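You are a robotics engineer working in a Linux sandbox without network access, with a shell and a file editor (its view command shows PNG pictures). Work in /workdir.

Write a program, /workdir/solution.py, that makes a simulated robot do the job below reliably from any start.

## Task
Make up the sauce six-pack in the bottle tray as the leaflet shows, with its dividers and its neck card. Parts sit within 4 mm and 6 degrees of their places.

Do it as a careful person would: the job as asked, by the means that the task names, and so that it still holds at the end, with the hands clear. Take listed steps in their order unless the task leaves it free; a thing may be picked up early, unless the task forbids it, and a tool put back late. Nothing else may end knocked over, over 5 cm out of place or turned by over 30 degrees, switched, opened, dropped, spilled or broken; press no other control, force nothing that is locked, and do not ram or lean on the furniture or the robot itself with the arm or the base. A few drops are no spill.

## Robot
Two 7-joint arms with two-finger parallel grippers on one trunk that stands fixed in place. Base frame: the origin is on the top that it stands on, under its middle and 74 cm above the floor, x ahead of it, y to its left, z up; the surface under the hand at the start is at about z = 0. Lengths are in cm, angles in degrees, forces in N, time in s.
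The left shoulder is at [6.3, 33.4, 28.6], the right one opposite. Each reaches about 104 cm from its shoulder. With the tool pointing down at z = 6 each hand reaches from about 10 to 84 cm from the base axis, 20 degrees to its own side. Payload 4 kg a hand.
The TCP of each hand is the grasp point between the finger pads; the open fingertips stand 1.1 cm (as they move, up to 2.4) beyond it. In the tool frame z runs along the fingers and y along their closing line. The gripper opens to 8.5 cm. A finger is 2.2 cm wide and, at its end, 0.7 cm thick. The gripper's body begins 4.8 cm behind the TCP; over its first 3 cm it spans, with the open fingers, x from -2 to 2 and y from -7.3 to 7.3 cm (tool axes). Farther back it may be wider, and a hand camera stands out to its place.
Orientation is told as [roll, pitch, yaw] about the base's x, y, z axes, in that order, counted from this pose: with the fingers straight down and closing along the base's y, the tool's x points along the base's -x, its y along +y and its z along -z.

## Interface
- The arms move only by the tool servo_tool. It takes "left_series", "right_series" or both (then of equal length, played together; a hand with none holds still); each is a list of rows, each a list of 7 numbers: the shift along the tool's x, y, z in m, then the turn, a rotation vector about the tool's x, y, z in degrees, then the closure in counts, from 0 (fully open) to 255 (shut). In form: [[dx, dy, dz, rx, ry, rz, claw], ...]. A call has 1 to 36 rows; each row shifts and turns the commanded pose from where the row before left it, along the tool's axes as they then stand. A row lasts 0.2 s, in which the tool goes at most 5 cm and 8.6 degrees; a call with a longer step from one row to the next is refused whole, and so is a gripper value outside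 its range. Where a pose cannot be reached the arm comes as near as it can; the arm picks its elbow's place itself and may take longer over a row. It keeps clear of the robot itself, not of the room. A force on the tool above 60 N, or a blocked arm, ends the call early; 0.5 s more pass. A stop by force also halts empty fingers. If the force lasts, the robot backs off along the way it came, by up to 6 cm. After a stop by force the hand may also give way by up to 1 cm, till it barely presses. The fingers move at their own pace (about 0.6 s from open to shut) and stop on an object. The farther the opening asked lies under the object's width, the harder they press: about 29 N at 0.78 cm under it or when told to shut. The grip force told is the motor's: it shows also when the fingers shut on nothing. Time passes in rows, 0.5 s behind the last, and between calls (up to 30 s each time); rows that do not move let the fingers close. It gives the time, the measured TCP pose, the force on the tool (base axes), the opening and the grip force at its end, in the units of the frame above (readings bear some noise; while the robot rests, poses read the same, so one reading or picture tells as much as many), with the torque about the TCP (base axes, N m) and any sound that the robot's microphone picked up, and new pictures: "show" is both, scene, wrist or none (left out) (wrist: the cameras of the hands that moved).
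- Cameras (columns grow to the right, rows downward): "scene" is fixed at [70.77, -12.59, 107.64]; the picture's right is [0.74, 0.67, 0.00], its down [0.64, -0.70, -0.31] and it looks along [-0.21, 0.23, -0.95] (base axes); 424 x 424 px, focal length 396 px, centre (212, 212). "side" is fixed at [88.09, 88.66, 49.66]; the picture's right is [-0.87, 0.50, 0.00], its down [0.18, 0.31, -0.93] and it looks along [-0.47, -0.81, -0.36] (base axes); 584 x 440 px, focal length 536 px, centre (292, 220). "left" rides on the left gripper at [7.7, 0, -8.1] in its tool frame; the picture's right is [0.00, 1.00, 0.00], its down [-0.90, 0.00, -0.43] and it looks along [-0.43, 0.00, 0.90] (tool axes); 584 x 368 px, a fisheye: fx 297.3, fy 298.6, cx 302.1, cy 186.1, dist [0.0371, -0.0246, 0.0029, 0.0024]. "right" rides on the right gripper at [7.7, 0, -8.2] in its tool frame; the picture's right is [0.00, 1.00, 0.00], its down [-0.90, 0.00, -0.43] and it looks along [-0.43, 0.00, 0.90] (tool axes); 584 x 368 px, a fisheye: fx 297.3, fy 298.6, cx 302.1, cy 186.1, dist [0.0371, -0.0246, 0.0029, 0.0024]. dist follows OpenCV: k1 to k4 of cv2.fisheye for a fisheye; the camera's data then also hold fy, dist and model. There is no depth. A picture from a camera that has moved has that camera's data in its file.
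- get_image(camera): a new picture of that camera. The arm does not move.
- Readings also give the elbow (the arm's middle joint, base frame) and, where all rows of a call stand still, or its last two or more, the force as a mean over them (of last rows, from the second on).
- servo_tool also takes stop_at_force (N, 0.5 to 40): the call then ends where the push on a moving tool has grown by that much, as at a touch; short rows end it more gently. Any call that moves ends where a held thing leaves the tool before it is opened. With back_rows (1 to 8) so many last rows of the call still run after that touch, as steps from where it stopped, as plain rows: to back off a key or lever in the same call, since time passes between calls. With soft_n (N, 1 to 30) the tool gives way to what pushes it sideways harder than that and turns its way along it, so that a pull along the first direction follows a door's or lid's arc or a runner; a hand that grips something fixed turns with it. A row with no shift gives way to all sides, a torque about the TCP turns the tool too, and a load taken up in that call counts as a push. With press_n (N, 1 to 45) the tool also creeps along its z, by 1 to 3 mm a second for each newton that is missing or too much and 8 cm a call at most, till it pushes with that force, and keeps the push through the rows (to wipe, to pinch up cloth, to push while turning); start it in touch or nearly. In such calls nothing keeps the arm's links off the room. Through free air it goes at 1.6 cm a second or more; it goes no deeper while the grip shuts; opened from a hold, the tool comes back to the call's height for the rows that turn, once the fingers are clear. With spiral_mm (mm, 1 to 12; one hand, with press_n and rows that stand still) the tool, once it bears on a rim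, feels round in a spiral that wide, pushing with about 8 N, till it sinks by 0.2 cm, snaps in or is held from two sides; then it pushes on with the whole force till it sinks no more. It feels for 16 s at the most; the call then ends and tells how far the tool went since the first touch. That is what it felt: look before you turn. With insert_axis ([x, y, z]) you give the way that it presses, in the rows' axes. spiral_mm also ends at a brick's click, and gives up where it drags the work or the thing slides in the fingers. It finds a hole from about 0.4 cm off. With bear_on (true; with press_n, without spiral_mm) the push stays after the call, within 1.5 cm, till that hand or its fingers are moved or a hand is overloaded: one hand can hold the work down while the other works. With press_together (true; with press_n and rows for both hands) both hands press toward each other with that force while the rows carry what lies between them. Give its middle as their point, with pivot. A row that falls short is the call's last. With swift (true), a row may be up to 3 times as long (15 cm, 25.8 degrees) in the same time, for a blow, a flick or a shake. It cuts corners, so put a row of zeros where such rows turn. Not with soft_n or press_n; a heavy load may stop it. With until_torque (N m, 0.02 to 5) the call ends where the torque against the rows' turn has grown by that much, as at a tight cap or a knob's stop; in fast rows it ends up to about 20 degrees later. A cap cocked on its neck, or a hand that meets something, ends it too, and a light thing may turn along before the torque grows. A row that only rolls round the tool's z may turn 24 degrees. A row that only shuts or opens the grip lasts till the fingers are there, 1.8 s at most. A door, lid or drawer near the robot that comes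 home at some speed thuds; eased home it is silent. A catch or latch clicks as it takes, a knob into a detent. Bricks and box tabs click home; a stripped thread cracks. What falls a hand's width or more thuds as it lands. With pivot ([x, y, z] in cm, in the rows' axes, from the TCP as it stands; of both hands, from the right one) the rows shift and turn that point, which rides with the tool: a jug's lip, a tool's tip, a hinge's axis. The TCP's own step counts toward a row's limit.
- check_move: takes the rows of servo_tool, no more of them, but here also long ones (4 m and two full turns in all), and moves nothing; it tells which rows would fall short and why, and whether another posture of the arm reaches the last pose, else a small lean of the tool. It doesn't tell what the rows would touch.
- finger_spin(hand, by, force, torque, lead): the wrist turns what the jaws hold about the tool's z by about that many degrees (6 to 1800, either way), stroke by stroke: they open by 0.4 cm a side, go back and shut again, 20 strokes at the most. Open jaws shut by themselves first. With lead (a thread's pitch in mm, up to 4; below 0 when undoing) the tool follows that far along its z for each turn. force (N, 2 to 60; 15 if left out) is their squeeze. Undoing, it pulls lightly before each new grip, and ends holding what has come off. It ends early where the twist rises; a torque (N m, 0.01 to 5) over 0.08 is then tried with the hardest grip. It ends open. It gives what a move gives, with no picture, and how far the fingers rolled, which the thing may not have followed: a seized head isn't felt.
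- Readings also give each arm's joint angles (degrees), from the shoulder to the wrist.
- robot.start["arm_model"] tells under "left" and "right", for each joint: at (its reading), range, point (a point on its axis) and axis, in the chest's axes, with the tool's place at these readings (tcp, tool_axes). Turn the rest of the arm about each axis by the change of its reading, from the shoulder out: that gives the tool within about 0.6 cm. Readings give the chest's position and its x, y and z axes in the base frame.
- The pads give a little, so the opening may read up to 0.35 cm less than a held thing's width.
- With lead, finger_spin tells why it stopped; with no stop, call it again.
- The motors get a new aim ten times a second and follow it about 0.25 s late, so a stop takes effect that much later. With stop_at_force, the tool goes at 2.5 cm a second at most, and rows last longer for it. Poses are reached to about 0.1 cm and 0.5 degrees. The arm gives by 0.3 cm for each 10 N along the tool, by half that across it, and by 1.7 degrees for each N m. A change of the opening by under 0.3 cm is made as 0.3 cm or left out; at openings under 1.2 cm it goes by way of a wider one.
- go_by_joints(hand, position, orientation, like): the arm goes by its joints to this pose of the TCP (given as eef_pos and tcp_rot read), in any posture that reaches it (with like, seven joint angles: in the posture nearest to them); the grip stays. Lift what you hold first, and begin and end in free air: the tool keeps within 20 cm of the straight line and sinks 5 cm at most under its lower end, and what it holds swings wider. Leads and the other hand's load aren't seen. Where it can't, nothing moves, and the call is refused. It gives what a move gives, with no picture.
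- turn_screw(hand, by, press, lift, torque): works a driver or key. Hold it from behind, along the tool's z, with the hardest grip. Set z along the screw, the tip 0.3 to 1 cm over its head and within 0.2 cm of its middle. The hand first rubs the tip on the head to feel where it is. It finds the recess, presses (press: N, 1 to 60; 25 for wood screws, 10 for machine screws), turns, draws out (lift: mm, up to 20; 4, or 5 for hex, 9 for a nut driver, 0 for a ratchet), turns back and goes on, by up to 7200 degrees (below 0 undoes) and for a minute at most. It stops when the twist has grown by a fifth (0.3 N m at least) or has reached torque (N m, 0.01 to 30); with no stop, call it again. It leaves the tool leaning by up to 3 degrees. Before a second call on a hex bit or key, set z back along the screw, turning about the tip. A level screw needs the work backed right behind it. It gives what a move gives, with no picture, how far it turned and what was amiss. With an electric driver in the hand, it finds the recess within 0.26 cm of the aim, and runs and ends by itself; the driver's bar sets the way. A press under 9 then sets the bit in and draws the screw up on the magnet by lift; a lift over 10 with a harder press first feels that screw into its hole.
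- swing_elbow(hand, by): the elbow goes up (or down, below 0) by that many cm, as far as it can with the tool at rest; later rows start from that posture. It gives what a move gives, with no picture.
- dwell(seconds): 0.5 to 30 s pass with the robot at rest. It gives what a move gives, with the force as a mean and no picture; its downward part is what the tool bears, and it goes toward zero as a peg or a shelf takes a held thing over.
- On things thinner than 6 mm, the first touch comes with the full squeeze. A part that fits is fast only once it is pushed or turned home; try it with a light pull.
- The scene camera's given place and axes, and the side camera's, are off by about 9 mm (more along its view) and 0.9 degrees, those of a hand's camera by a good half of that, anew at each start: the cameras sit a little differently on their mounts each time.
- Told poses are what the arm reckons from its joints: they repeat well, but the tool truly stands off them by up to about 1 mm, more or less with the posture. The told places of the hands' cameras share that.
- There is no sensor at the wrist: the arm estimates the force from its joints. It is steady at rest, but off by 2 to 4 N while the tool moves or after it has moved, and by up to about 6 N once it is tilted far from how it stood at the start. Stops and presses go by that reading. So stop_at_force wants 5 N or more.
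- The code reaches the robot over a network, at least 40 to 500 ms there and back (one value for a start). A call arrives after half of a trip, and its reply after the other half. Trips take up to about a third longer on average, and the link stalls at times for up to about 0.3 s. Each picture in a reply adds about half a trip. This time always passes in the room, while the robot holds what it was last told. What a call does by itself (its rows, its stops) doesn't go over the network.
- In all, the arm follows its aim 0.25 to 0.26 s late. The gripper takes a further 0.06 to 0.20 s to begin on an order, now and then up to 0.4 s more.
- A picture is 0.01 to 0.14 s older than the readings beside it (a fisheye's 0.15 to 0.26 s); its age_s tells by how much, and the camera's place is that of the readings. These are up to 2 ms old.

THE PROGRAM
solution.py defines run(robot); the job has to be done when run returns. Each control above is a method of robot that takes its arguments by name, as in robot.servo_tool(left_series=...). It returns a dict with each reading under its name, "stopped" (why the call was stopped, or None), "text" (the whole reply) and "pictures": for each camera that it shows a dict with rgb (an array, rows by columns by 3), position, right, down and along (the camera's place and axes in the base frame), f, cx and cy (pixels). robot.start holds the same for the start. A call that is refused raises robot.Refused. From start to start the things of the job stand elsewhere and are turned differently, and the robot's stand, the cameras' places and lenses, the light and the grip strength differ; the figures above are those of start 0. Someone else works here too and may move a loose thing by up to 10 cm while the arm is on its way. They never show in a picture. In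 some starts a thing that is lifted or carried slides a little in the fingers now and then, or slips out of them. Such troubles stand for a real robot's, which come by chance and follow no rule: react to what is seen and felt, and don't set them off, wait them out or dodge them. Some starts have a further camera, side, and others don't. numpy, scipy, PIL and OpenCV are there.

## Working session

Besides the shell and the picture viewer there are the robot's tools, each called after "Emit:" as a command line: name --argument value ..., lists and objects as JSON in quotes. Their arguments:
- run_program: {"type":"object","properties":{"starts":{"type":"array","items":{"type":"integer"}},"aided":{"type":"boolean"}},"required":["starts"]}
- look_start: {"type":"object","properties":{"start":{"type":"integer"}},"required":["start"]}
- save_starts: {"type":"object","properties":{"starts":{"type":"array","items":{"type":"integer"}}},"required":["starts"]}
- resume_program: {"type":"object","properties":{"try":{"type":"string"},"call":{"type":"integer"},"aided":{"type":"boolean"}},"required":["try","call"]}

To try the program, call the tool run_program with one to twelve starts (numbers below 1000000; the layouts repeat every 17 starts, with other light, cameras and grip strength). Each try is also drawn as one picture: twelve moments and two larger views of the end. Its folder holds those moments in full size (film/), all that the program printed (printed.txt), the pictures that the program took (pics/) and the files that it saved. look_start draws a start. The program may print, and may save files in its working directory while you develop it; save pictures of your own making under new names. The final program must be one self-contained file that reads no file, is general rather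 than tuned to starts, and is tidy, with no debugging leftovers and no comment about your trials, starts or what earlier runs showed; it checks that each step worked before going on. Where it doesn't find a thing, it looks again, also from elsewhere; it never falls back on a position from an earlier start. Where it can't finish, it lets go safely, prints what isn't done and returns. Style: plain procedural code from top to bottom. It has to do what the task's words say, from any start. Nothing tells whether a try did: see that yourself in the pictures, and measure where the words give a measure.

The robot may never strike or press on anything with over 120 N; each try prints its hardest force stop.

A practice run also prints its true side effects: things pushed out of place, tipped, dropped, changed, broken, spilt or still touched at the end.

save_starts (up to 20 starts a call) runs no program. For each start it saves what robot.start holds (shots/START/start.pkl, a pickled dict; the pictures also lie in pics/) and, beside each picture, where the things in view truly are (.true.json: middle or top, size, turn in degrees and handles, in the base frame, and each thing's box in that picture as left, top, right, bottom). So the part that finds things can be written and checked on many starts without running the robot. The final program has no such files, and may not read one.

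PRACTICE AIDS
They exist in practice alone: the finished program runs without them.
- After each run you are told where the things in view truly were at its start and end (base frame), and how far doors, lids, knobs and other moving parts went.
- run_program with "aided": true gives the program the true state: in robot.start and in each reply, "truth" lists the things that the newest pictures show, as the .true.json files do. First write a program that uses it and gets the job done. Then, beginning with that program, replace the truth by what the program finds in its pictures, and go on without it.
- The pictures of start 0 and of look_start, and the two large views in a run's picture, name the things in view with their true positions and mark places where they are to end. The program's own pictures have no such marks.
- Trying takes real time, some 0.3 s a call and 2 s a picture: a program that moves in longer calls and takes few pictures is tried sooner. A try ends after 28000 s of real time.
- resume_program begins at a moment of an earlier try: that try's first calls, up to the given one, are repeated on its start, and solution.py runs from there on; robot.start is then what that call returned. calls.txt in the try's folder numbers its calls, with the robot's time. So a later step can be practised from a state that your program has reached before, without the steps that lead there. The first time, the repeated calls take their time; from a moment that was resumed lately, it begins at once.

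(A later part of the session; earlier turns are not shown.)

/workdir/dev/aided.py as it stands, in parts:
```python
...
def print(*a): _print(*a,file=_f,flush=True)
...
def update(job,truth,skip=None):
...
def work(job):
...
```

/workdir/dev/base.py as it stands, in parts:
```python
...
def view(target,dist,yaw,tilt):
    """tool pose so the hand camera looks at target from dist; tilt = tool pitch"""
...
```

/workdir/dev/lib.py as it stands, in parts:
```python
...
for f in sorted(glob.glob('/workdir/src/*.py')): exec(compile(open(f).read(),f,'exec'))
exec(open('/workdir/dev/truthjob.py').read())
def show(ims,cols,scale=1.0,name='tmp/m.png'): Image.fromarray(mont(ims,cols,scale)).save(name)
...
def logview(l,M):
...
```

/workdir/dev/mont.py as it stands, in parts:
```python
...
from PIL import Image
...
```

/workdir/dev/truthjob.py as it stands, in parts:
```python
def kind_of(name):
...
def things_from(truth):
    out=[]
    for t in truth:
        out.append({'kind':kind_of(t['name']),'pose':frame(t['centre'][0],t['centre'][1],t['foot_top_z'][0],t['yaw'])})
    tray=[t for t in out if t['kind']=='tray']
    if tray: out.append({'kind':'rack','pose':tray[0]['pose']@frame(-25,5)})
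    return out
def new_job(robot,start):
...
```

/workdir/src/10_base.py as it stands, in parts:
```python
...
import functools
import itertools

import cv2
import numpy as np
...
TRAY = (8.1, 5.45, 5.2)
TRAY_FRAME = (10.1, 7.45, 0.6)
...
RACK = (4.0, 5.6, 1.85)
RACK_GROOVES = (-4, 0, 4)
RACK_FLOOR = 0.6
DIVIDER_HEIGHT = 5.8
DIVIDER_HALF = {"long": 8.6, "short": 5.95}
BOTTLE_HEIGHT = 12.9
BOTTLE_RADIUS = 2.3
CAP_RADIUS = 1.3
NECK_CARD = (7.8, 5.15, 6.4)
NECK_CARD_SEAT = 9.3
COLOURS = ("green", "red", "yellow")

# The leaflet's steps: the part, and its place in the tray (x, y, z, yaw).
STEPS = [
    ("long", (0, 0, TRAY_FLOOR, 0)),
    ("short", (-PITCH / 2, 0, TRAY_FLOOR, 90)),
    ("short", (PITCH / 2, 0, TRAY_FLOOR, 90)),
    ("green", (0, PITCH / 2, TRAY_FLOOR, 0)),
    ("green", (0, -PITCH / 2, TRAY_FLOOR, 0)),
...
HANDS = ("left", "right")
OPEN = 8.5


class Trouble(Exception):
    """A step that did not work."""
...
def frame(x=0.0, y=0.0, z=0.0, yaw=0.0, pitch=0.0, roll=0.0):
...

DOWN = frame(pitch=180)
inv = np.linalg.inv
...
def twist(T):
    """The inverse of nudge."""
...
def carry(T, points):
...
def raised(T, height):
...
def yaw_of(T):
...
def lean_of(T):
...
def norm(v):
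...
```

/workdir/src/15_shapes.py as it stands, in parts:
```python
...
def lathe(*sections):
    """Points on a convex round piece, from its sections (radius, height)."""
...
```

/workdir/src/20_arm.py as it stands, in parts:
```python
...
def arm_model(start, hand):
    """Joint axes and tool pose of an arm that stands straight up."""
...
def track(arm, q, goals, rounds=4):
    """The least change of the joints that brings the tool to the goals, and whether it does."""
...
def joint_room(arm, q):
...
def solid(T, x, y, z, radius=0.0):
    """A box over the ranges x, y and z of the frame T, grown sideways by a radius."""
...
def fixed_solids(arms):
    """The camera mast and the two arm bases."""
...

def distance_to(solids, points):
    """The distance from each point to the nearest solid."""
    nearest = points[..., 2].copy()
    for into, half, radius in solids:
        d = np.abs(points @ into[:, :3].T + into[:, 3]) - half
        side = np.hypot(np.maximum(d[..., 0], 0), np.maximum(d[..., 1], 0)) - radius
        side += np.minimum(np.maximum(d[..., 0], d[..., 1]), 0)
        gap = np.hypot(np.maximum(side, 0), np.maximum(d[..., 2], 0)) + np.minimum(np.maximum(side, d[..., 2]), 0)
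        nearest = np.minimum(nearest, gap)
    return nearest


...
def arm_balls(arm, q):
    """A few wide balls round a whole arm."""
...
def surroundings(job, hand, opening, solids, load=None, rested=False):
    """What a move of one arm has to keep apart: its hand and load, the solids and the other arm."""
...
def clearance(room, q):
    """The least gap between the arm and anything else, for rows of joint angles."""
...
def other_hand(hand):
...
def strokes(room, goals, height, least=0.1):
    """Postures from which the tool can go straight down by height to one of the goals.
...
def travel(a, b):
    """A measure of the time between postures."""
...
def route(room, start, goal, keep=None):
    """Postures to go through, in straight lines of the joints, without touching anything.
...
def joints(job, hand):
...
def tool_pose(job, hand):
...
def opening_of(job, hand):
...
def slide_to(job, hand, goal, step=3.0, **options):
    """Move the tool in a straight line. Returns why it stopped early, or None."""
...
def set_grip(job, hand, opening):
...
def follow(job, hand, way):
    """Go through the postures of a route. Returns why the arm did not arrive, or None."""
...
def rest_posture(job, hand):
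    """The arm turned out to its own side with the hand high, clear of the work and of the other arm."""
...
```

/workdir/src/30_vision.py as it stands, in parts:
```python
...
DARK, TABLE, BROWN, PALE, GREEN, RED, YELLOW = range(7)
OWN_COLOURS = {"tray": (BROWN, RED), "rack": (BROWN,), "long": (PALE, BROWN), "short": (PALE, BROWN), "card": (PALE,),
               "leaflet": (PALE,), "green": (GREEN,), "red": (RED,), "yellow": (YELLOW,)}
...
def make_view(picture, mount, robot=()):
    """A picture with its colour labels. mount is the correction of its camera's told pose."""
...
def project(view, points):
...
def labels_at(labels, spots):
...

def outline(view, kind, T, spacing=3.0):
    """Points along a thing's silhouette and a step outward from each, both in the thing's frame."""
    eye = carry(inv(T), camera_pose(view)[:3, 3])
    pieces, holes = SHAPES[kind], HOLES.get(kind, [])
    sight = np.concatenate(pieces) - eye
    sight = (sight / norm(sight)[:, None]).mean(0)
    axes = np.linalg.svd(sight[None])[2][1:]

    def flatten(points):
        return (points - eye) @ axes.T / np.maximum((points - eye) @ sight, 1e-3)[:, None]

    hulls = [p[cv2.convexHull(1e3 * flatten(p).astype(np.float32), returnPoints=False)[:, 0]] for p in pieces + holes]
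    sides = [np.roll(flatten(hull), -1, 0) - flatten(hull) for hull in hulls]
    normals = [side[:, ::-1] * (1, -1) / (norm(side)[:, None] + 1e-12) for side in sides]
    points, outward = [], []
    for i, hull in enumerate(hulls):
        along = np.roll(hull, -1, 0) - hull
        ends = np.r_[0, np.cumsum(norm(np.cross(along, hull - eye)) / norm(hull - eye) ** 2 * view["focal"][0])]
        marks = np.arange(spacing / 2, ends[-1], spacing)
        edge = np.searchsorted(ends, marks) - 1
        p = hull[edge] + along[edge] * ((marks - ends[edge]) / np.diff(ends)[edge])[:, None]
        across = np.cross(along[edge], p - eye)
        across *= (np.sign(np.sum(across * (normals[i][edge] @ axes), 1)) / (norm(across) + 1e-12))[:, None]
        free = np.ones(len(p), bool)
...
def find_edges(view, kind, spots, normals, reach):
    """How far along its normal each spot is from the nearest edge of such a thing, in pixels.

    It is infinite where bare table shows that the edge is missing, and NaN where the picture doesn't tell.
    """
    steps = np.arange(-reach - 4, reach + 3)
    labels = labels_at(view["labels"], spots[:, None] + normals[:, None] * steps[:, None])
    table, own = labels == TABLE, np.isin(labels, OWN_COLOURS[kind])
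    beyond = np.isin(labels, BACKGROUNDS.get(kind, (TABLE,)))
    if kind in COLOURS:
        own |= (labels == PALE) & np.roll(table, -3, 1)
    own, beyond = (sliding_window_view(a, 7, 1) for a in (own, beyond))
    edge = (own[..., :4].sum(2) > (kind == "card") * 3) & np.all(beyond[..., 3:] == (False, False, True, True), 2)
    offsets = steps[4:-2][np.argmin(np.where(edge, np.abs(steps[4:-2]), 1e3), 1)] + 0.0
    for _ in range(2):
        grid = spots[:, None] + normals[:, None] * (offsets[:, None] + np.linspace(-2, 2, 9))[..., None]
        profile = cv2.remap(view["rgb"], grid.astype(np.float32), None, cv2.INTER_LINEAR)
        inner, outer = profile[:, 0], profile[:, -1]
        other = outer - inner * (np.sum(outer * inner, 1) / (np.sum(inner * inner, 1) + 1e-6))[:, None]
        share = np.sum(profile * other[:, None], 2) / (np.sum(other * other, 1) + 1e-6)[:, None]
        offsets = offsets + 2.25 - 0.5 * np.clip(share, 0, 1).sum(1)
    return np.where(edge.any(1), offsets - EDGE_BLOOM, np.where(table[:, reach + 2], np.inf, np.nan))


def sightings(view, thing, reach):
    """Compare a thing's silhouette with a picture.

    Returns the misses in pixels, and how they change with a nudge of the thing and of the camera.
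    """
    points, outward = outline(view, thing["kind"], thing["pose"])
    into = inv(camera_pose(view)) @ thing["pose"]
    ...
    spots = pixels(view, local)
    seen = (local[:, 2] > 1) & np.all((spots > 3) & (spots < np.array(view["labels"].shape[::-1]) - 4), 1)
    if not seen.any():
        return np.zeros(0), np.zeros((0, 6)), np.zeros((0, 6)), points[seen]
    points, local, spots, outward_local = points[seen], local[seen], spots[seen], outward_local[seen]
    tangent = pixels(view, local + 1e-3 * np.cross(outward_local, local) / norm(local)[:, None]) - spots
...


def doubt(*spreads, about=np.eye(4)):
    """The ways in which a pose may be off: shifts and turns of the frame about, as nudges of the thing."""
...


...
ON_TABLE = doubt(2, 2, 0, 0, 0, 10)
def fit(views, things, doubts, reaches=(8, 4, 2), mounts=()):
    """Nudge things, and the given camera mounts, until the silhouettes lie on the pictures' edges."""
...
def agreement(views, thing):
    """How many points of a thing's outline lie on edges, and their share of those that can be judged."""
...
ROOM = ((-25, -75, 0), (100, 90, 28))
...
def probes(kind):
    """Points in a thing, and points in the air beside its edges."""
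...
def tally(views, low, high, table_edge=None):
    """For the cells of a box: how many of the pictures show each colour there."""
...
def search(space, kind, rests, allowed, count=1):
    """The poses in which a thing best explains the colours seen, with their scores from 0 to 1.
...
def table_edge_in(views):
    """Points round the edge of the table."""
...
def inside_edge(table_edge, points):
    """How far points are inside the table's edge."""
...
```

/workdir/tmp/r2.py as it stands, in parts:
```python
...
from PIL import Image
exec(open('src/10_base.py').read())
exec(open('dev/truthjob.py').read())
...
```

View /workdir/tmp/m.png

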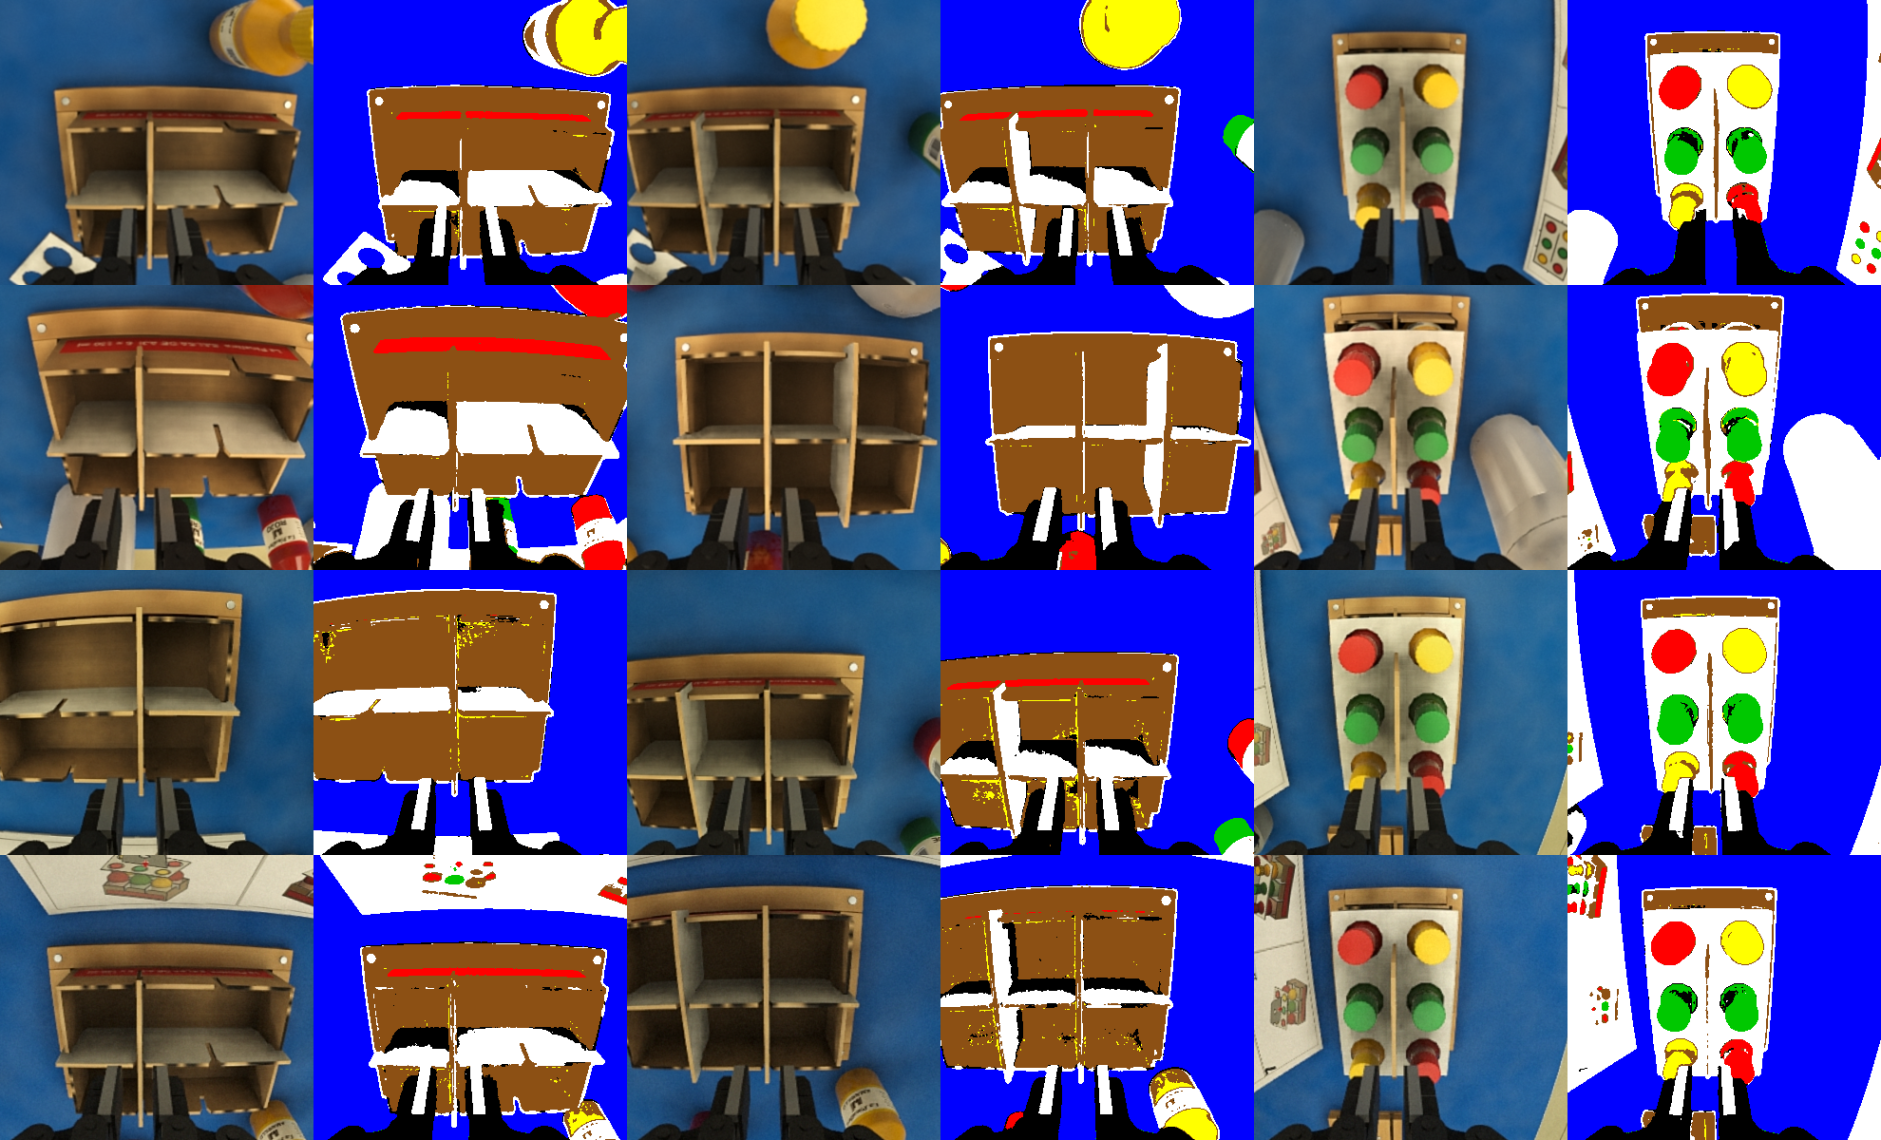

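```bash
cd /workdir && python3 - <<'E'
s=open('src/30_vision.py').read()
s=s.replace('''    seen = (local[:, 2] > 1) & np.all((spots > 3) & (spots < np.array(view["labels"].shape[::-1]) - 4), 1)
''','''    seen = (local[:, 2] > 1) & np.all((spots > 3) & (spots < np.array(view["labels"].shape[::-1]) - 4), 1)
    if thing["kind"] in COLOURS:
        seen &= points[:, 2] > BOTTLE_SHOULDER  # The glass below mirrors what is around it.
''')
s=s.replace('def outline(view, kind, T, spacing=3.0):','def outline(view, kind, T):').replace('''    points, outward = [], []
''','''    spacing = 1.5 if kind in DIVIDER_HALF else 3.0
    points, outward = [], []
''')
s=s.replace('"long": (PALE, BROWN), "short": (PALE, BROWN), "card": (PALE,),','"long": (PALE,), "short": (PALE,), "card": (PALE,),')
s=s.replace('''        own |= (labels == PALE) & np.roll(table, -3, 1)
''','''        own |= (labels == PALE) & np.roll(table, -3, 1)
    if kind in DIVIDER_HALF:
        own |= labels == BROWN
''')
s=s.replace('''def doubt(''','''def share_of(view, T, points, colours):
    """The share of the points of a frame that show one of the colours, among those that show any."""
    labels = labels_at(view["labels"], project(view, carry(T, points)))
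    return np.isin(labels, colours).sum() / (np.sum(labels != DARK) + 0.1 * len(labels))


def doubt(''')
open('src/30_vision.py','w').write(s)
s=open('src/10_base.py').read()
s=s.replace("CAP_RADIUS = 1.3\n","BOTTLE_SHOULDER = 7.4\nCAP_RADIUS = 1.3\n").replace("import itertools\n","import itertools\nimport time\n")
s+='''

def upright(T, z):
    """The same pose, standing straight at a height."""
    return frame(T[0, 3], T[1, 3], z, yaw_of(T))
'''
open('src/10_base.py','w').write(s)
E
cat > src/40_plan.py <<'E'


# ---------------------------------------------------------------- obstacles

def solids_of(thing):
    """The room that a thing takes up."""
    kind, T = thing["kind"], thing["pose"]
    if thing["state"] == "lost":
        return [solid(upright(T, 0), (0, 0), (0, 0), (0, 27 if kind == "leaflet" else 14), 35 if kind == "leaflet" else 15)]
    if kind in COLOURS:
        return [solid(T, (0, 0), (0, 0), (0, 8.6), BOTTLE_RADIUS), solid(T, (0, 0), (0, 0), (0, BOTTLE_HEIGHT), CAP_RADIUS)]
    if kind in DIVIDER_HALF:
        half = DIVIDER_HALF[kind]
        return [solid(T, (-half, half), (-0.15, 0.15), (0, DIVIDER_HEIGHT))]
    if kind == "card":
        x, y, z = NECK_CARD
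        return [solid(T, (-x, x), (-y, y), (0, 0.3)), solid(T, (-5, 5), (-0.15, 0.15), (0, z))]
    if kind == "tray":
        x, y, z = TRAY
        walls = [solid(T, (-x, x), sorted((s * y, s * (y - 0.3))), (0, z)) for s in (-1, 1)]
        walls += [solid(T, sorted((s * x, s * (x - 0.3))), (-y, y), (0, z)) for s in (-1, 1)]
        x, y, z = TRAY_FRAME
        return walls + [solid(T, (-x, x), (-y, y), (0, z))]
    if kind == "rack":
        x, y, z = RACK
        return [solid(T, (-x, x), (-y, y), (0, z))]
    return [solid(T @ LEAFLET_BOARD, (-22, 22), (-0.7, 3), (-1, 31.3)), solid(T, (-22, 22), (-1, 10.5), (0, 13)),
            solid(T, (-22, 22), (-10, 0), (0, 1))]


def solids_except(job, *left_out):
    return [s for thing in job["things"] if not any(thing is t for t in left_out) for s in solids_of(thing)]


def outline_points(kind):
    """Points over the outside of a part, in its frame."""
    if kind in COLOURS:
        return np.array([(r * np.cos(a), r * np.sin(a), z) for a in np.radians(range(0, 360, 45))
                         for r, z in ((BOTTLE_RADIUS, 0), (BOTTLE_RADIUS, 3.8), (BOTTLE_RADIUS, 7.7), (CAP_RADIUS, BOTTLE_HEIGHT))])
    if kind == "card":
        x, y, _ = NECK_CARD
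        return np.array([(a, b, 0) for a in np.linspace(-x, x, 8) for b in np.linspace(-y, y, 5)])
    half = DIVIDER_HALF[kind]
    return np.array([(a, 0, z) for a in np.linspace(-half, half, 9) for z in (0, 2.9, DIVIDER_HEIGHT)])


# ---------------------------------------------------------------- grips

LIFT = 7.5


def stands(part):
    return lean_of(part["pose"]) < 15


def grip_at(x, height, lean, beyond, cost, widths):
    """A tool pose in the frame of a part, with the part's width there and the openings that take and free it."""
    return {"tool": frame(x, 0, height, pitch=lean) @ DOWN @ frame(z=-beyond), "cost": cost,
            **dict(zip(("width", "around", "release"), widths))}


def grips_for(part):
    """The ways to hold a part. The hand may lean along its pads."""
    kind = part["kind"]
    if kind in COLOURS and not stands(part):
        return [grip_at(0, height, lean, 0.9, abs(abs(lean) - 55) / 10 + cost, widths)
                for height, cost, widths in ((5.8, 0, (4.6, 7.0, 6.5)), (5.8, 1, (4.6, 5.6, 5.6)), (3.5, 2, (4.6, 5.6, 5.6)),
                                             (11.9, 3, (2.6, 3.8, 3.8)))
                for lean in (-70, -55, -45, 45, 55, 70) if abs(lean) > 50 or height > 10]
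    if kind in COLOURS:
        height, beyond, spots, widths = 11.95, 0.9, [0], (2.6, 5.0, 3.5)
    elif kind == "card":
        height, beyond, spots, widths = NECK_CARD[2] - 0.7, 1.2, [0, -2.4, 2.4], (0.3, 3.0, 1.2)
    else:
        height, beyond, widths = DIVIDER_HEIGHT - 1.1, 0.9, (0.3, 2.6, 1.5)
        spots = [0, -4.8, 4.8] if kind == "long" else [-2.2, 2.2]
    return [grip_at(x, height, lean, beyond, (lean / 20) ** 2 + 0.5 * (lean != 0) + 0.3 * abs(x), widths)
            for lean in (0, -10, 10, -20, 20, -30, 30, -40, 40, -48, 48) for x in spots]


def likenesses(kind, T):
    """The turns that leave a part at a pose looking the same."""
    return [frame(yaw=yaw) for yaw in range(0, 360, 30 if kind in COLOURS and lean_of(T) < 15 else 180)]


def options(job, hand, solids, kind, T, grips, opening):
    """Ways to reach a part at the pose T: joint angles above it, index of the grip, turn of the part, cost."""
    found = []
    for width in {grip[opening] for grip in grips}:
        pairs = [(g, turn) for g, grip in enumerate(grips) if grip[opening] == width for turn in likenesses(kind, T)]
        room = surroundings(job, hand, width, solids, rested=True)
        q, index, cost = strokes(room, [T @ turn @ grips[g]["tool"] for g, turn in pairs], LIFT)
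        found += [(angles, *pairs[i], c) for angles, i, c in zip(q, index, cost)]
    return [np.array(column) for column in zip(*found)]


def plan_transfer(job, part, place):
    """The best ways to take a part and bring it to a place, best first."""
    grips = grips_for(part)
    solids = solids_except(job, part)
    plans = []
    for hand in HANDS:
        take = options(job, hand, solids, part["kind"], part["pose"], grips, "around")
        put = take and options(job, hand, solids, part["kind"], place, grips, "release")
        if not put:
            continue
        cost = take[3] + np.array([grip["cost"] for grip in grips])[take[1]] + 0.15 * travel(joints(job, hand), take[0])
        cost = cost[:, None] + put[3] + 0.4 * travel(take[0][:, None], put[0]) + (hand != job["busy"])
        cost[take[1][:, None] != put[1]] = np.inf
        for i in np.argsort(cost.min(1))[:6]:
            k = cost[i].argmin()
            if np.isfinite(cost[i, k]):
                plans.append({"part": part, "hand": hand, "cost": cost[i, k], "grip": grips[take[1][i]], "place": place,
                              "q_take": take[0][i], "take_turn": take[2][i], "q_put": put[0][k], "put_turn": put[2][k]})
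    return sorted(plans, key=lambda plan: plan["cost"])


def burden(kind, grip, level):
    """The points of a held part in the tool frame, and the direction there that has to stay upright."""
    into = inv(grip["tool"])
    return {"load": carry(into, outline_points(kind)), "keep": into[:3, 2] if level else None}


def first_passable(job, plans):
    """The first plan with a free way from its part to its place."""
    for plan in plans[:6]:
        part = plan["part"]
        held = burden(part["kind"], plan["grip"], stands(part))
        room = surroundings(job, plan["hand"], plan["grip"]["width"], solids_except(job, part), held["load"], rested=True)
        if route(room, plan["q_take"], plan["q_put"], held["keep"]):
            return plan
    return None


def free_spots(job, part):
    """Bare places on the table where a part can be set down, the handiest first."""
    spots = np.array([(x, y, 1.0) for x in range(0, 80, 5) for y in range(-60, 61, 5)])
    size = 4 if part["kind"] in COLOURS else 9
    gaps = distance_to(solids_except(job, part) + job["fixed"], spots, table=False)
    good = (gaps > size + 2) & (inside_edge(job["edge"], spots) > size + 5)
    cost = norm(spots - part["pose"][:3, 3]) + norm(spots - job["tray"]["pose"][:3, 3]) - 3 * np.minimum(gaps, 12)
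    chosen = []
    for spot in spots[good][np.argsort(cost[good])]:
        if all(norm(spot - other) > 9 for other in chosen):
            chosen.append(spot)
    return [frame(x, y, 0, yaw_of(job["tray"]["pose"])) for x, y, _ in chosen[:12]]


def plan_step(job, kind, place):
    """A transfer that brings a part of a kind to its place, or to a spot from where it can get there."""
    parts = [thing for thing in job["things"] if thing["kind"] == kind and thing["state"] == "loose"]
    fallen = [part for part in parts if not stands(part)]
    if not fallen:
        plans = [plan for part in parts for plan in plan_transfer(job, part, place)]
        plan = first_passable(job, sorted(plans, key=lambda plan: plan["cost"]))
        if plan:
            return {**plan, "final": True}
    for part in fallen or parts:
        for spot in free_spots(job, part) if kind not in DIVIDER_HALF else []:
            plan = first_passable(job, plan_transfer(job, part, spot))
            pose, part["pose"] = part["pose"], spot
            onward = plan and plan_transfer(job, part, place)
            part["pose"] = pose
            if onward:
                return {**plan, "final": False}
    raise Trouble(f"no arm can bring the {NAMES[kind]} to its place")


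# ---------------------------------------------------------------- going and looking

CAMERA = frame(7.7, 0, -8.15)
CAMERA_SIGHT = frame(pitch=-16.5)[:3, 2]


def go(job, hand, q, solids, load=None, keep=None):
    """Bring an arm to a posture through free air."""
    for _ in range(2):
        room = surroundings(job, hand, opening_of(job, hand), solids, load)
        way = route(room, joints(job, hand), q, keep)
        if way is None:
            raise Trouble(f"the {hand} arm finds no free way")
        stopped = follow(job, hand, way)
        if stopped != "another posture":
            break
    if stopped:
        raise Trouble(f"the {hand} arm did not arrive ({stopped})")


def make_way(job, hand, solids):
    """Put the other arm to rest, so that this one can work."""
    other = other_hand(hand)
    rest = rest_posture(job, other)
    if np.abs(joints(job, other) - rest).max() > np.radians(15):
        go(job, other, rest, solids)
    job["busy"] = hand


def view_of(job, camera, picture):
    arms = [arm_balls(job["arms"][hand], joints(job, hand))[:-4 if hand == camera else None] for hand in HANDS]
    return make_view(picture, job["mounts"].setdefault(camera, np.zeros(6)), np.concatenate(arms))


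def look(job, camera):
    if camera in HANDS:
        time.sleep(PICTURE_AGE)
    return view_of(job, camera, job["robot"].get_image(camera=camera)["pictures"][camera])


def look_round(job, hand, target, distances, count, solids, leans=(0, 15, -15)):
    """Views of a target through a hand's camera, from as different sides as the arm reaches."""
    goals, costs = [], []
    for distance, yaw, lean in itertools.product(distances, range(0, 360, 30), leans):
        goals.append(frame(*target, yaw, lean) @ DOWN @ frame(*(-distance * CAMERA_SIGHT)) @ inv(CAMERA))
        costs.append(((lean - leans[0]) / 20) ** 2 + abs(distance - distances[0]) / 8)
    q, index, cost = strokes(surroundings(job, hand, opening_of(job, hand), solids), goals, 0, least=1.5)
    cost, sides = cost + np.array(costs)[index], np.array(goals)[index, :3, 0]
    views = []
    for _ in range(count + 2 if len(q) else 0):
        i = np.argmin(cost + 0.5 * travel(joints(job, hand), q))
        cost += 3 * np.maximum(sides @ sides[i], 0) ** 2
        if route(surroundings(job, hand, opening_of(job, hand), solids), joints(job, hand), q[i]):
            go(job, hand, q[i], solids)
            views.append(look(job, hand))
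        if len(views) == count:
            break
    return views


def look_aside(job, hand):
    """A view from beside the hand's place, where the faces of a divider under it show. The hand stays there."""
    solids = solids_except(job)
    room = surroundings(job, hand, opening_of(job, hand), solids)
    goals = np.array([raised(job["aim"][hand] @ frame(y=y), z) for z in (2, 6, 11) for y in (9, -9, 6, -6)])
    q, reached = track(room["arm"], np.tile(joints(job, hand), (len(goals), 1)), goals, 6)
    for posture in q[reached & (joint_room(room["arm"], q).min(1) > 0.05) & (clearance(room, q) > 1.5)]:
        if route(room, joints(job, hand), posture):
            go(job, hand, posture, solids)
            return [look(job, hand)]
    return []
E
cat > src/45_find.py <<'E'


# ---------------------------------------------------------------- finding things

SURVEYS = [{"left": [(52, 48), (15, 52)], "right": [(50, 12), (20, 12), (50, -25), (18, -25)]},
           {"right": [(35, -50), (65, -5), (-3, -17)], "left": [(35, 30), (65, 28), (-3, 17), (30, 68)]}]
UNSURVEYED = [solid(frame(), (-200, 200), (-200, 200), (0, 28))]
IN_RACK = doubt(1, 0.2, 0, 3, 0, 0.7)


def standing_doubt(kind):
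    if kind in DIVIDER_HALF:
        return IN_RACK
    return doubt(2, 2, 0, 0, 0, 0) if kind in COLOURS else ON_TABLE


def survey_views(job, targets):
    """Views from high above the table, ending with both arms at rest."""
    views = []
    for hand in targets:
        for x, y in targets[hand]:
            views += look_round(job, hand, (x, y, 0), (52,), 1, UNSURVEYED, leans=(10, 0, -10, 20))
        go(job, hand, rest_posture(job, hand), UNSURVEYED)
    return views + [look(job, camera) for camera in job["mounts"] if camera not in HANDS]


def vacant(job, space, height, *left_out):
    """The columns of a space that are over the table and hold no known thing at a height."""
    spots = space["cells"][:, :, 0] + (0, 0, height)
    taken = [box_round(thing) for thing in job["things"] if thing["state"] != "lost" and not any(thing is t for t in left_out)]
    return (inside_edge(job["edge"], spots) > 0) & (distance_to(taken + job["fixed"], spots, table=False) > 0.5)


def box_round(thing):
    corners = np.concatenate(SHAPES[thing["kind"]])
    return solid(thing["pose"], *zip(corners.min(0), corners.max(0)))


def fitted(views, kind, pose, spread, reaches=(10, 5, 2)):
    """A thing fitted to the pictures from a rough pose, with the count and share of its outline that agrees."""
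    thing = {"kind": kind, "pose": pose, "state": "loose"}
    fit(views, [thing], [spread], reaches)
    return thing, *agreement(views, thing)


def find_standing(job, views, space, kind, count, least):
    """Add the things of a kind that stand on the table. Returns whether there are enough of them."""
    yaws = [0] if kind in COLOURS else range(0, 180, 6)
    found = search(space, kind, [frame(yaw=yaw) for yaw in yaws], vacant(job, space, 0.3), count)
    things = [fitted(views, kind, pose, standing_doubt(kind)) for score, pose in found if score > least]
    job["things"] += [thing for thing, agreeing, _ in things if agreeing > 15]
    return sum(agreeing > 15 for _, agreeing, _ in things) == count


def find_leaflet(job, views, space):
    """The leaflet's stand looks much the same from behind, so several guesses are tried on its edges."""
    guesses = []
    for first in range(0, 360, 30):
        rests = [frame(yaw=first + yaw) for yaw in range(0, 30, 6)]
        guesses += search(space, "leaflet", rests, vacant(job, space, 0.3), 2)
    facing = [(score, pose) for score, pose in guesses if carry(inv(pose), job["tray"]["pose"][:3, 3])[1] < 0]
    fits = [fitted(views, "leaflet", pose, doubt(4, 4, 0, 0, 0, 10), (24, 12, 5, 2))
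            for _, pose in sorted(facing, key=lambda guess: -guess[0])[:6]]
    fits = [entry for entry in fits if entry[1] > 40 and entry[2] > 0.5]
    if fits:
        job["things"].append(max(fits, key=lambda entry: entry[1])[0])
    return bool(fits)


def find_dividers(job, views):
    """Tell which groove of the rack holds the long divider."""
    fits = [{kind: fitted(views, kind, job["rack"]["pose"] @ frame(0, y, RACK_FLOOR), IN_RACK, (4, 2))
             for kind in DIVIDER_HALF} for y in RACK_GROOVES]
    longest = max(fits, key=lambda groove: groove["long"][1] * groove["long"][2] - groove["short"][1] * groove["short"][2])
    found = [groove["long" if groove is longest else "short"] for groove in fits]
    job["things"] += [{**thing, "pose": upright(thing["pose"], RACK_FLOOR)} for thing, _, _ in found]
    return all(share > 0.3 for _, _, share in found)


def find_things(job, views):
    """List what stands on the table. Returns the kinds of things that are missing."""
    job["things"] = []
    job["edge"] = table_edge_in(views)
    if not find_standing(job, views, tally(views, ROOM[0], (*ROOM[1][:2], 9), job["edge"]), "tray", 1, 0.35):
        return ["tray"]
    job["tray"] = job["things"][-1]
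    fit(views, [job["tray"]], [ON_TABLE], (14, 8, 4, 2), list(job["mounts"].values()))
    space = tally(views, *ROOM, job["edge"])
    missing = [] if find_leaflet(job, views, space) else ["leaflet"]
    missing += [colour for colour in COLOURS if not find_standing(job, views, space, colour, 2, 0.22)]
    missing += [] if find_standing(job, views, space, "card", 1, 0.4) else ["card"]
    if not find_standing(job, views, space, "rack", 1, 0.13):
        return missing + ["rack"]
    job["rack"] = job["things"][-1]
    return missing + ([] if find_dividers(job, views) else ["short"])


def survey(job):
    """Look over the table until everything is found."""
    views = [view_of(job, camera, picture) for camera, picture in job["robot"].start["pictures"].items()]
    for hand in HANDS:
        if job["aim"][hand][2, 3] < 33:
            slide_to(job, hand, raised(job["aim"][hand], 33 - job["aim"][hand][2, 3]))
    for targets in SURVEYS:
        views += survey_views(job, targets)
        missing = find_things(job, views)
        if not missing:
            break
    if set(missing) - {"leaflet"}:
        raise Trouble("not found: " + ", ".join(NAMES[kind] for kind in missing))
    job["tray_views"] = views


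def calibrate(job, hand):
    """Find out how a hand's camera sits on its mount, from close views of the tray."""
    tray = job["tray"]
    views = look_round(job, hand, tray["pose"][:3, 3] + (0, 0, 3), (26, 32, 40), 4, solids_except(job))
    job["tray_views"] += views
    fit(job["tray_views"], [tray], [ON_TABLE], (8, 4, 2, 2), list(job["mounts"].values()))
    if views and agreement(views, tray)[1] < 0.5:
        raise Trouble("the tray does not look as it should")
    job["calibrated"].append(hand)


def notice_moved(job, views):
    """Mark the loose things as lost that the pictures show to be gone from their places."""
    for thing in job["things"]:
        if thing["state"] == "loose" and thing["kind"] not in ("tray", "rack", *DIVIDER_HALF):
            if max(share_of(view, thing["pose"], probes(thing["kind"])[0], (TABLE,)) for view in views) > 0.55:
                thing["state"] = "lost"


def resting_poses(job, kind):
    """The attitudes in which a thing can come to rest, each with the ways its pose may be off."""
    if kind in COLOURS:
        lying = [frame(yaw=yaw) @ frame(z=BOTTLE_RADIUS, pitch=-90) for yaw in range(0, 360, 10)]
        return [([frame()], doubt(2, 2, 0.2, 0, 0, 0)), (lying, doubt(0.1, 2, 2, 10, 0, 0, about=frame(z=9)))]
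    if kind in DIVIDER_HALF:
        flat = [frame(yaw=yaw) @ frame(z=0.15, roll=90) for yaw in range(0, 360, 6)]
        return [([frame(0, 0, RACK_FLOOR, yaw_of(job["rack"]["pose"]))], doubt(2, 1, 0, 3, 0, 1)),
                (flat, doubt(2, 0, 2, 0, 10, 0))]
    return [([frame(yaw=yaw) for yaw in range(0, 360 if kind == "leaflet" else 180, 6)], ON_TABLE)]


def locate(job, thing, views, low, high):
    """Search a box for a lost thing. Returns whether it is found."""
    kind = thing["kind"]
    space = tally(views, low, high, job["edge"])
    allowed = vacant(job, space, 4, thing, job["tray"])
    guesses = [(score, pose, spread) for rests, spread in resting_poses(job, kind)
               for score, pose in search(space, kind, rests, allowed)]
    for score, pose, spread in sorted(guesses, key=lambda guess: -guess[0]):
        found, agreeing, share = fitted(views, kind, pose, spread)
        if score > 0.2 and agreeing > 20 and share > 0.5:
            thing.update(found)
            if stands(thing):
                thing["pose"] = upright(thing["pose"], max(thing["pose"][2, 3], 0))
            return True
    return False


def find_again(job, thing):
    """Look for a lost thing near its last place, then all over the table."""
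    near = thing["pose"][:3, 3] * (1, 1, 0)
    hand = job["busy"]
    views = look_round(job, hand, near, (38, 46), 3, solids_except(job)) + [look(job, "scene")]
    reach = 40 if thing["kind"] == "leaflet" else 28
    if not locate(job, thing, views, near - (reach, reach, 0), near + (reach, reach, reach)):
        go(job, hand, rest_posture(job, hand), solids_except(job))
        views += survey_views(job, SURVEYS[0])
        if not locate(job, thing, views, *ROOM):
            raise Trouble(f"the {NAMES[thing['kind']]} is not to be found")
    notice_moved(job, views)
E
cat > src/50_job.py <<'E'


# ---------------------------------------------------------------- taking and placing

# Where to try next when a part meets a rim: shifts along and across the pads.
FEELS = [(0, 0), (0.25, 0), (-0.25, 0), (0, 0.2), (0, -0.2), (0.5, 0), (-0.5, 0)]
SEATED = 1.3


def holds(job, plan):
    return abs(opening_of(job, plan["hand"]) - plan["grip"]["width"] + 0.05) < 0.2 + 0.08 * plan["grip"]["width"]


def rise(job, hand, height):
    slide_to(job, hand, raised(job["aim"][hand], height))


def approach(job, plan):
    """Go above a part and look at it. Returns whether it is where the plan has it."""
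    part, hand = plan["part"], plan["hand"]
    kind, before = part["kind"], part["pose"]
    set_grip(job, hand, plan["grip"]["around"])
    go(job, hand, plan["q_take"], solids_except(job))
    views = [look(job, hand)]
    notice_moved(job, views + [look(job, "scene")])
    if any(thing["state"] == "lost" for thing in job["things"]):
        return False
    if kind in DIVIDER_HALF:
        views += look_aside(job, hand)
        go(job, hand, plan["q_take"], solids_except(job))
    spread = standing_doubt(kind) if stands(part) else resting_poses(job, kind)[1][1]
    found, agreeing, share = fitted(views, kind, before, spread, (14, 7, 3, 2))
    if agreeing < 12 or share < 0.45:
        part["state"] = "lost"
        return False
    part["pose"] = upright(found["pose"], before[2, 3]) if stands(part) else found["pose"]
    corners = outline_points(kind)
    return norm(carry(part["pose"], corners) - carry(before, corners)).max() < 0.6


def take(job, plan):
    """Close the hand on a part and lift it."""
    part, hand = plan["part"], plan["hand"]
    goal = part["pose"] @ plan["take_turn"] @ plan["grip"]["tool"]
    plan["from"] = goal
    slide_to(job, hand, raised(goal, LIFT))
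    part["state"] = "lost"
    if slide_to(job, hand, goal, stop_at_force=12):
        raise Trouble(f"the hand met something on its way to the {NAMES[part['kind']]}")
    set_grip(job, hand, 0)
    job["held"] = plan
    if not holds(job, plan) or slide_to(job, hand, raised(goal, LIFT), 2.0) or not holds(job, plan):
        raise Trouble(f"the {NAMES[part['kind']]} is not in the hand")


def aim_at_tray(job, plan):
    """The tool pose that puts the held part in its place, after a last look from above it."""
    part, hand = plan["part"], plan["hand"]
    views = [look(job, hand)]
    tray, _, share = fitted(views, "tray", job["tray"]["pose"], doubt(0.1, 0.1, 0, 0, 0, 0.2), (4, 2))
    place = tray["pose"] @ inv(job["tray"]["pose"]) @ plan["place"] if share > 0.5 else plan["place"]
    grip = plan["grip"]["tool"]
    if part["kind"] == "card":
        tool = tool_pose(job, hand)
        card, _, share = fitted(views, "card", tool @ inv(grip), doubt(0.3, 0.1, 0.4, 0.5, 4, 0.5, about=grip), (14, 7, 3, 2))
        grip = inv(card["pose"]) @ tool if share > 0.5 else grip
    return place @ plan["put_turn"] @ grip


def lower(job, plan, goal, feels):
    """Bring the held part down to a tool pose. Where it meets a rim, lift it a little and try beside that."""
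    hand = plan["hand"]
    height = LIFT
    for along, across in feels:
        side = goal[:3, 1]
        beside = frame(*(along * np.cross(side, (0, 0, 1)) + across * side)) @ goal
        slide_to(job, hand, raised(beside, height), 1.0)
        slide_to(job, hand, beside, stop_at_force=10)
        if not holds(job, plan):
            raise Trouble(f"the {NAMES[plan['part']['kind']]} slipped from the hand")
        height = tool_pose(job, hand)[2, 3] - goal[2, 3]
        if height < SEATED:
            return
        height += 0.8
        rise(job, hand, 0.8)
    slide_to(job, hand, raised(goal, LIFT))
    raise Trouble(f"the {NAMES[plan['part']['kind']]} does not go down into its place")


def let_go(job, plan, pose):
    hand, part = plan["hand"], plan["part"]
    set_grip(job, hand, plan["grip"]["release"])
    job["held"] = None
    part["pose"], part["state"] = pose, "loose"
    rise(job, hand, LIFT)


def sits_right(job, part, views):
    """Whether the pictures show a part seated in the tray."""
    kind, T = part["kind"], part["pose"]
    if kind in COLOURS:
        cap = lathe((0.4, 11.6), (0.8, 12.7))
        return max(share_of(view, T, cap, OWN_COLOURS[kind]) for view in views) > 0.6
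    if kind == "card":
        card, agreeing, _ = fitted(views, kind, T, doubt(0.3, 0.3, 1, 4, 4, 2))
        off = twist(inv(T) @ card["pose"])
        return agreeing > 40 and np.abs(off[:3]).max() < 0.5 and norm(off[3:]) < 5
    half = DIVIDER_HALF[kind] - 1.2
    strips = [[[(s * x, 0, z) for x in np.linspace(0.5, half, 16)] for z in (4.9, 6.9)] for s in (-1, 1)]
    return all(max(share_of(view, T, face, (PALE,)) - share_of(view, T, air, (PALE,)) for view in views) > 0.3
               for face, air in strips)


def transfer(job, plan):
    """Take a part and set it in its place."""
    part, hand = plan["part"], plan["hand"]
    kind, level = part["kind"], stands(part)
    take(job, plan)
    go(job, hand, plan["q_put"], solids_except(job, part), **burden(kind, plan["grip"], level))
    if not holds(job, plan):
        raise Trouble(f"the {NAMES[kind]} slipped from the hand")
    if not plan["final"]:
        lower(job, plan, plan["place"] @ plan["put_turn"] @ plan["grip"]["tool"], FEELS[:1])
        let_go(job, plan, plan["place"])
        return
    lower(job, plan, aim_at_tray(job, plan), FEELS)
    let_go(job, plan, plan["place"])
    views = look_aside(job, hand) if kind in DIVIDER_HALF else []
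    part["state"] = "placed" if sits_right(job, part, views or [look(job, hand)]) else "lost"


def free_hand(job):
    """After trouble: put back what the hand still holds, open it and raise it."""
    hand, plan = job["busy"], job["held"]
    job["reading"] = job["robot"].dwell(seconds=0.5)
    if plan and holds(job, plan):
        part = plan["part"]
        go(job, hand, plan["q_take"], solids_except(job, part), **burden(part["kind"], plan["grip"], stands(part)))
        lower(job, plan, plan["from"], FEELS)
        let_go(job, plan, part["pose"])
    elif plan:
        plan["part"]["pose"] = tool_pose(job, hand) @ inv(plan["grip"]["tool"])
        set_grip(job, hand, plan["grip"]["around"])
        job["held"] = None
    if job["aim"][hand][2, 3] < 22:
        rise(job, hand, 22 - job["aim"][hand][2, 3])


def is_filled(job, kind, place):
    """Whether a part sits in a place, even if it only fell into it."""
    for thing in job["things"]:
        if thing["kind"] == kind and thing["state"] != "lost" and stands(thing):
            off = inv(place) @ thing["pose"]
            if norm(off[:3, 3]) < 0.5 and (kind in COLOURS or abs(off[1, 0]) < 0.1):
                thing["pose"], thing["state"] = place, "placed"
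                return True
    return False


def do_step(job, kind, offset):
    """One step of the leaflet, tried again where something goes wrong."""
    last = None
    for _ in range(12):
        for thing in job["things"]:
            if thing["state"] == "lost":
                free_hand(job)
                find_again(job, thing)
        place = job["tray"]["pose"] @ frame(*offset)
        if is_filled(job, kind, place):
            return
        plan = plan_step(job, kind, place)
        try:
            make_way(job, plan["hand"], solids_except(job))
            if plan["hand"] not in job["calibrated"]:
                calibrate(job, plan["hand"])
            elif approach(job, plan):
                transfer(job, plan)
        except Trouble as trouble:
            last = trouble
            print(f"Trying again: {trouble}.")
            free_hand(job)
    raise Trouble(f"the {NAMES[kind]} did not get into its place ({last})")


def run(robot):
    start = robot.start
    job = {"robot": robot, "reading": start, "arms": {hand: arm_model(start, hand) for hand in HANDS},
           "claw": dict.fromkeys(HANDS, 0), "mounts": {}, "things": [], "calibrated": [], "busy": None, "held": None}
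    job["fixed"] = fixed_solids(job["arms"])
    job["aim"] = {hand: tool_pose(job, hand) for hand in HANDS}
    done = 0
    try:
        survey(job)
        for kind, offset in STEPS:
            do_step(job, kind, offset)
            done += 1
        go(job, job["busy"], rest_posture(job, job["busy"]), solids_except(job))
        print("The six-pack is made up.")
    except Trouble as trouble:
        print(f"Stopped: {trouble}. Not done: " + ", ".join(NAMES[kind] for kind, _ in STEPS[done:]) + ".")
E
python3 - <<'E'
s=open('/workdir/src/10_base.py').read()
s=s.replace('''COLOURS = ("green", "red", "yellow")
''','''COLOURS = ("green", "red", "yellow")
NAMES = {"tray": "tray", "rack": "divider rack", "leaflet": "leaflet", "long": "long divider", "short": "short divider",
         "card": "neck card", **{colour: colour + " bottle" for colour in COLOURS}}
''').replace("OPEN = 8.5\n","OPEN = 8.5\nPICTURE_AGE = 0.3\n")
open('/workdir/src/10_base.py','w').write(s)
s=open('/workdir/src/20_arm.py').read()
s=s.replace('''def distance_to(solids, points):
    """The distance from each point to the nearest solid."""
    nearest = points[..., 2].copy()''','''def distance_to(solids, points, table=True):
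    """The distance from each point to the nearest solid, or to the table."""
    nearest = points[..., 2] + (0 if table else np.inf)''')
open('/workdir/src/20_arm.py','w').write(s)
s=open('/workdir/dev/truthjob.py').read()
s=s.replace("out.append({'kind':kind_of(t['name']),","out.append({'state':'loose','kind':kind_of(t['name']),").replace("out.append({'kind':'rack',","out.append({'state':'loose','kind':'rack',")
open('/workdir/dev/truthjob.py','w').write(s)
E
cat > tmp/t9.py <<'E'
exec(open('dev/lib.py').read())
for d in sorted(glob.glob('runs/007*')):
    L=pickle.load(open(d+'/log.pkl','rb'))
    st=pickle.load(open('shots/%s/start.pkl'%d.split('start')[1],'rb'))
    job=new_job(None,st);job['mounts']={}
    V=[view_of(job,c,p) for c,p in st['pictures'].items()] if len(sys.argv)<2 else [view_of(job,c,p) for c,p in st['pictures'].items() if c!='side']
    V+=[logview(l,job['mounts']) for l in L if l['tag']=='survey']
    th=[t for l in L[:12] for t in things_from(l['truth'])]
    t0=time.time()
    miss=find_things(job,V)
    out=[]
    for t in job['things']:
        e=[(norm(u['pose'][:2,3]-t['pose'][:2,3]),(yaw_of(t['pose'])-yaw_of(u['pose'])+90)%(360 if t['kind']=='leaflet' else 180)-90) for u in th if t['kind']==u['kind']]
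        e=min(e);a=agreement(V,t)
        out.append('%s %.2f%s(%d %.2f)'%(t['kind'][:3],e[0],'' if t['kind'] in COLOURS else '/%.1f'%e[1],*a))
    print(d[9:],miss,'%.1fs'%(time.time()-t0),*out)
E
python3 tmp/t9.py
```

```text
start1 [] 4.8s tra 0.17/-0.1(718 0.98) lea 0.24/-0.3(624 0.89) gre 0.22(93 0.94) gre 0.19(121 0.98) red 0.47(94 0.87) red 0.06(93 0.90) yel 0.20(79 0.92) yel 0.23(34 0.81) car 0.13/0.3(1206 0.98) rac 0.18/0.1(205 0.95) sho 0.14/0.1(292 0.66) sho 0.13/0.1(201 0.85) lon 0.16/0.0(596 0.88)
start10 [] 4.3s tra 0.16/0.2(558 0.99) lea 0.17/0.0(573 0.87) gre 0.05(122 0.92) gre 0.19(39 0.85) red 0.03(108 0.95) red 0.16(38 0.93) yel 0.04(117 0.96) yel 0.08(94 0.87) car 0.21/-0.2(796 0.91) rac 0.16/0.2(138 0.83) lon 0.14/-0.0(403 0.87) sho 0.14/-0.1(149 0.92) sho 0.16/-0.3(178 0.70)
start13 [] 4.1s tra 0.12/0.0(685 0.99) lea 0.08/0.1(686 0.94) gre 0.18(121 0.91) gre 0.15(91 0.90) red 0.15(96 0.95) red 0.08(84 0.92) yel 0.14(100 0.83) yel 0.10(56 0.93) car 0.10/0.0(796 0.97) rac 0.12/-0.1(158 0.96) sho 0.20/-0.2(156 0.65) sho 0.07/0.2(156 0.78) lon 0.10/-0.1(469 0.88)
start14 ['yellow'] 3.8s tra 0.24/0.0(630 0.99) lea 0.38/-0.2(154 0.91) gre 0.17(142 0.98) gre 0.24(23 0.88) red 0.21(59 0.95) red 0.21(45 0.85) yel 0.25(33 0.92) car 0.22/0.4(1345 0.99) rac 0.22/0.1(199 0.98) sho 0.15/0.1(200 0.54) sho 0.14/0.1(147 0.82) lon 0.20/-0.2(454 0.87)
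start3 [] 4.4s tra 0.11/0.1(716 0.99) lea 0.05/0.2(636 0.94) gre 0.25(74 0.77) gre 0.13(118 0.96) red 0.32(92 0.90) red 0.05(76 0.86) yel 0.11(70 0.95) yel 0.17(53 0.88) car 0.15/0.0(1387 0.99) rac 0.13/0.0(260 0.96) sho 0.17/0.0(334 0.73) sho 0.14/0.2(216 0.93) lon 0.14/-0.0(392 0.92)
start4 [] 4.4s tra 0.27/0.1(712 0.97) lea 0.27/0.2(586 0.86) gre 0.25(107 0.96) gre 0.19(85 0.83) red 0.21(94 0.91) red 0.22(102 0.92) yel 0.12(70 0.84) yel 0.23(34 0.76) car 0.18/0.2(972 0.96) rac 0.34/0.6(186 0.95) sho 0.24/-0.1(225 0.68) sho 0.23/0.0(166 0.84) lon 0.26/-0.0(524 0.82)
start5 [] 4.4s tra 0.16/0.2(686 0.99) lea 0.23/-0.5(619 0.82) gre 0.07(50 0.94) gre 0.01(55 0.82) red 0.10(143 0.92) red 0.04(87 0.82) yel 0.06(70 0.83) yel 0.03(92 0.93) car 0.19/-0.3(518 0.94) rac 0.21/0.1(183 0.98) lon 0.19/0.2(497 0.93) sho 0.22/0.2(149 0.92) sho 0.30/0.1(190 0.69)
start6 [] 4.5s tra 0.08/0.3(791 0.99) lea 0.11/-0.4(632 0.93) gre 0.08(112 0.97) gre 0.06(72 0.92) red 0.04(95 0.91) red 0.04(71 0.96) yel 0.02(51 0.76) yel 0.16(77 0.74) car 0.07/0.5(1008 0.99) rac 0.23/0.4(248 0.98) lon 0.19/0.2(464 0.82) sho 0.12/0.6(215 0.91) sho 0.20/0.2(245 0.67)
start7 [] 4.0s tra 0.28/0.1(558 0.98) lea 0.24/0.1(618 0.96) gre 0.15(68 0.78) gre 0.24(40 0.89) red 0.16(57 0.92) red 0.25(126 0.94) yel 0.22(125 0.93) yel 0.16(89 0.90) car 0.28/-0.2(432 0.94) rac 0.32/0.1(151 0.96) lon 0.27/-0.1(401 0.91) sho 0.30/0.1(140 0.87) sho 0.33/0.0(174 0.73)
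start8 [] 4.2s tra 0.17/0.0(729 0.99) lea 0.12/-0.0(598 0.94) gre 0.15(77 0.96) gre 0.17(57 0.93) red 0.14(108 0.96) red 0.25(70 0.93) yel 0.22(99 0.94) yel 0.28(51 0.74) car 0.15/0.4(823 0.97) rac 0.12/-0.0(183 0.97) sho 0.12/-0.1(179 0.63) sho 0.11/0.2(153 0.97) lon 0.16/-0.0(415 0.88)
```

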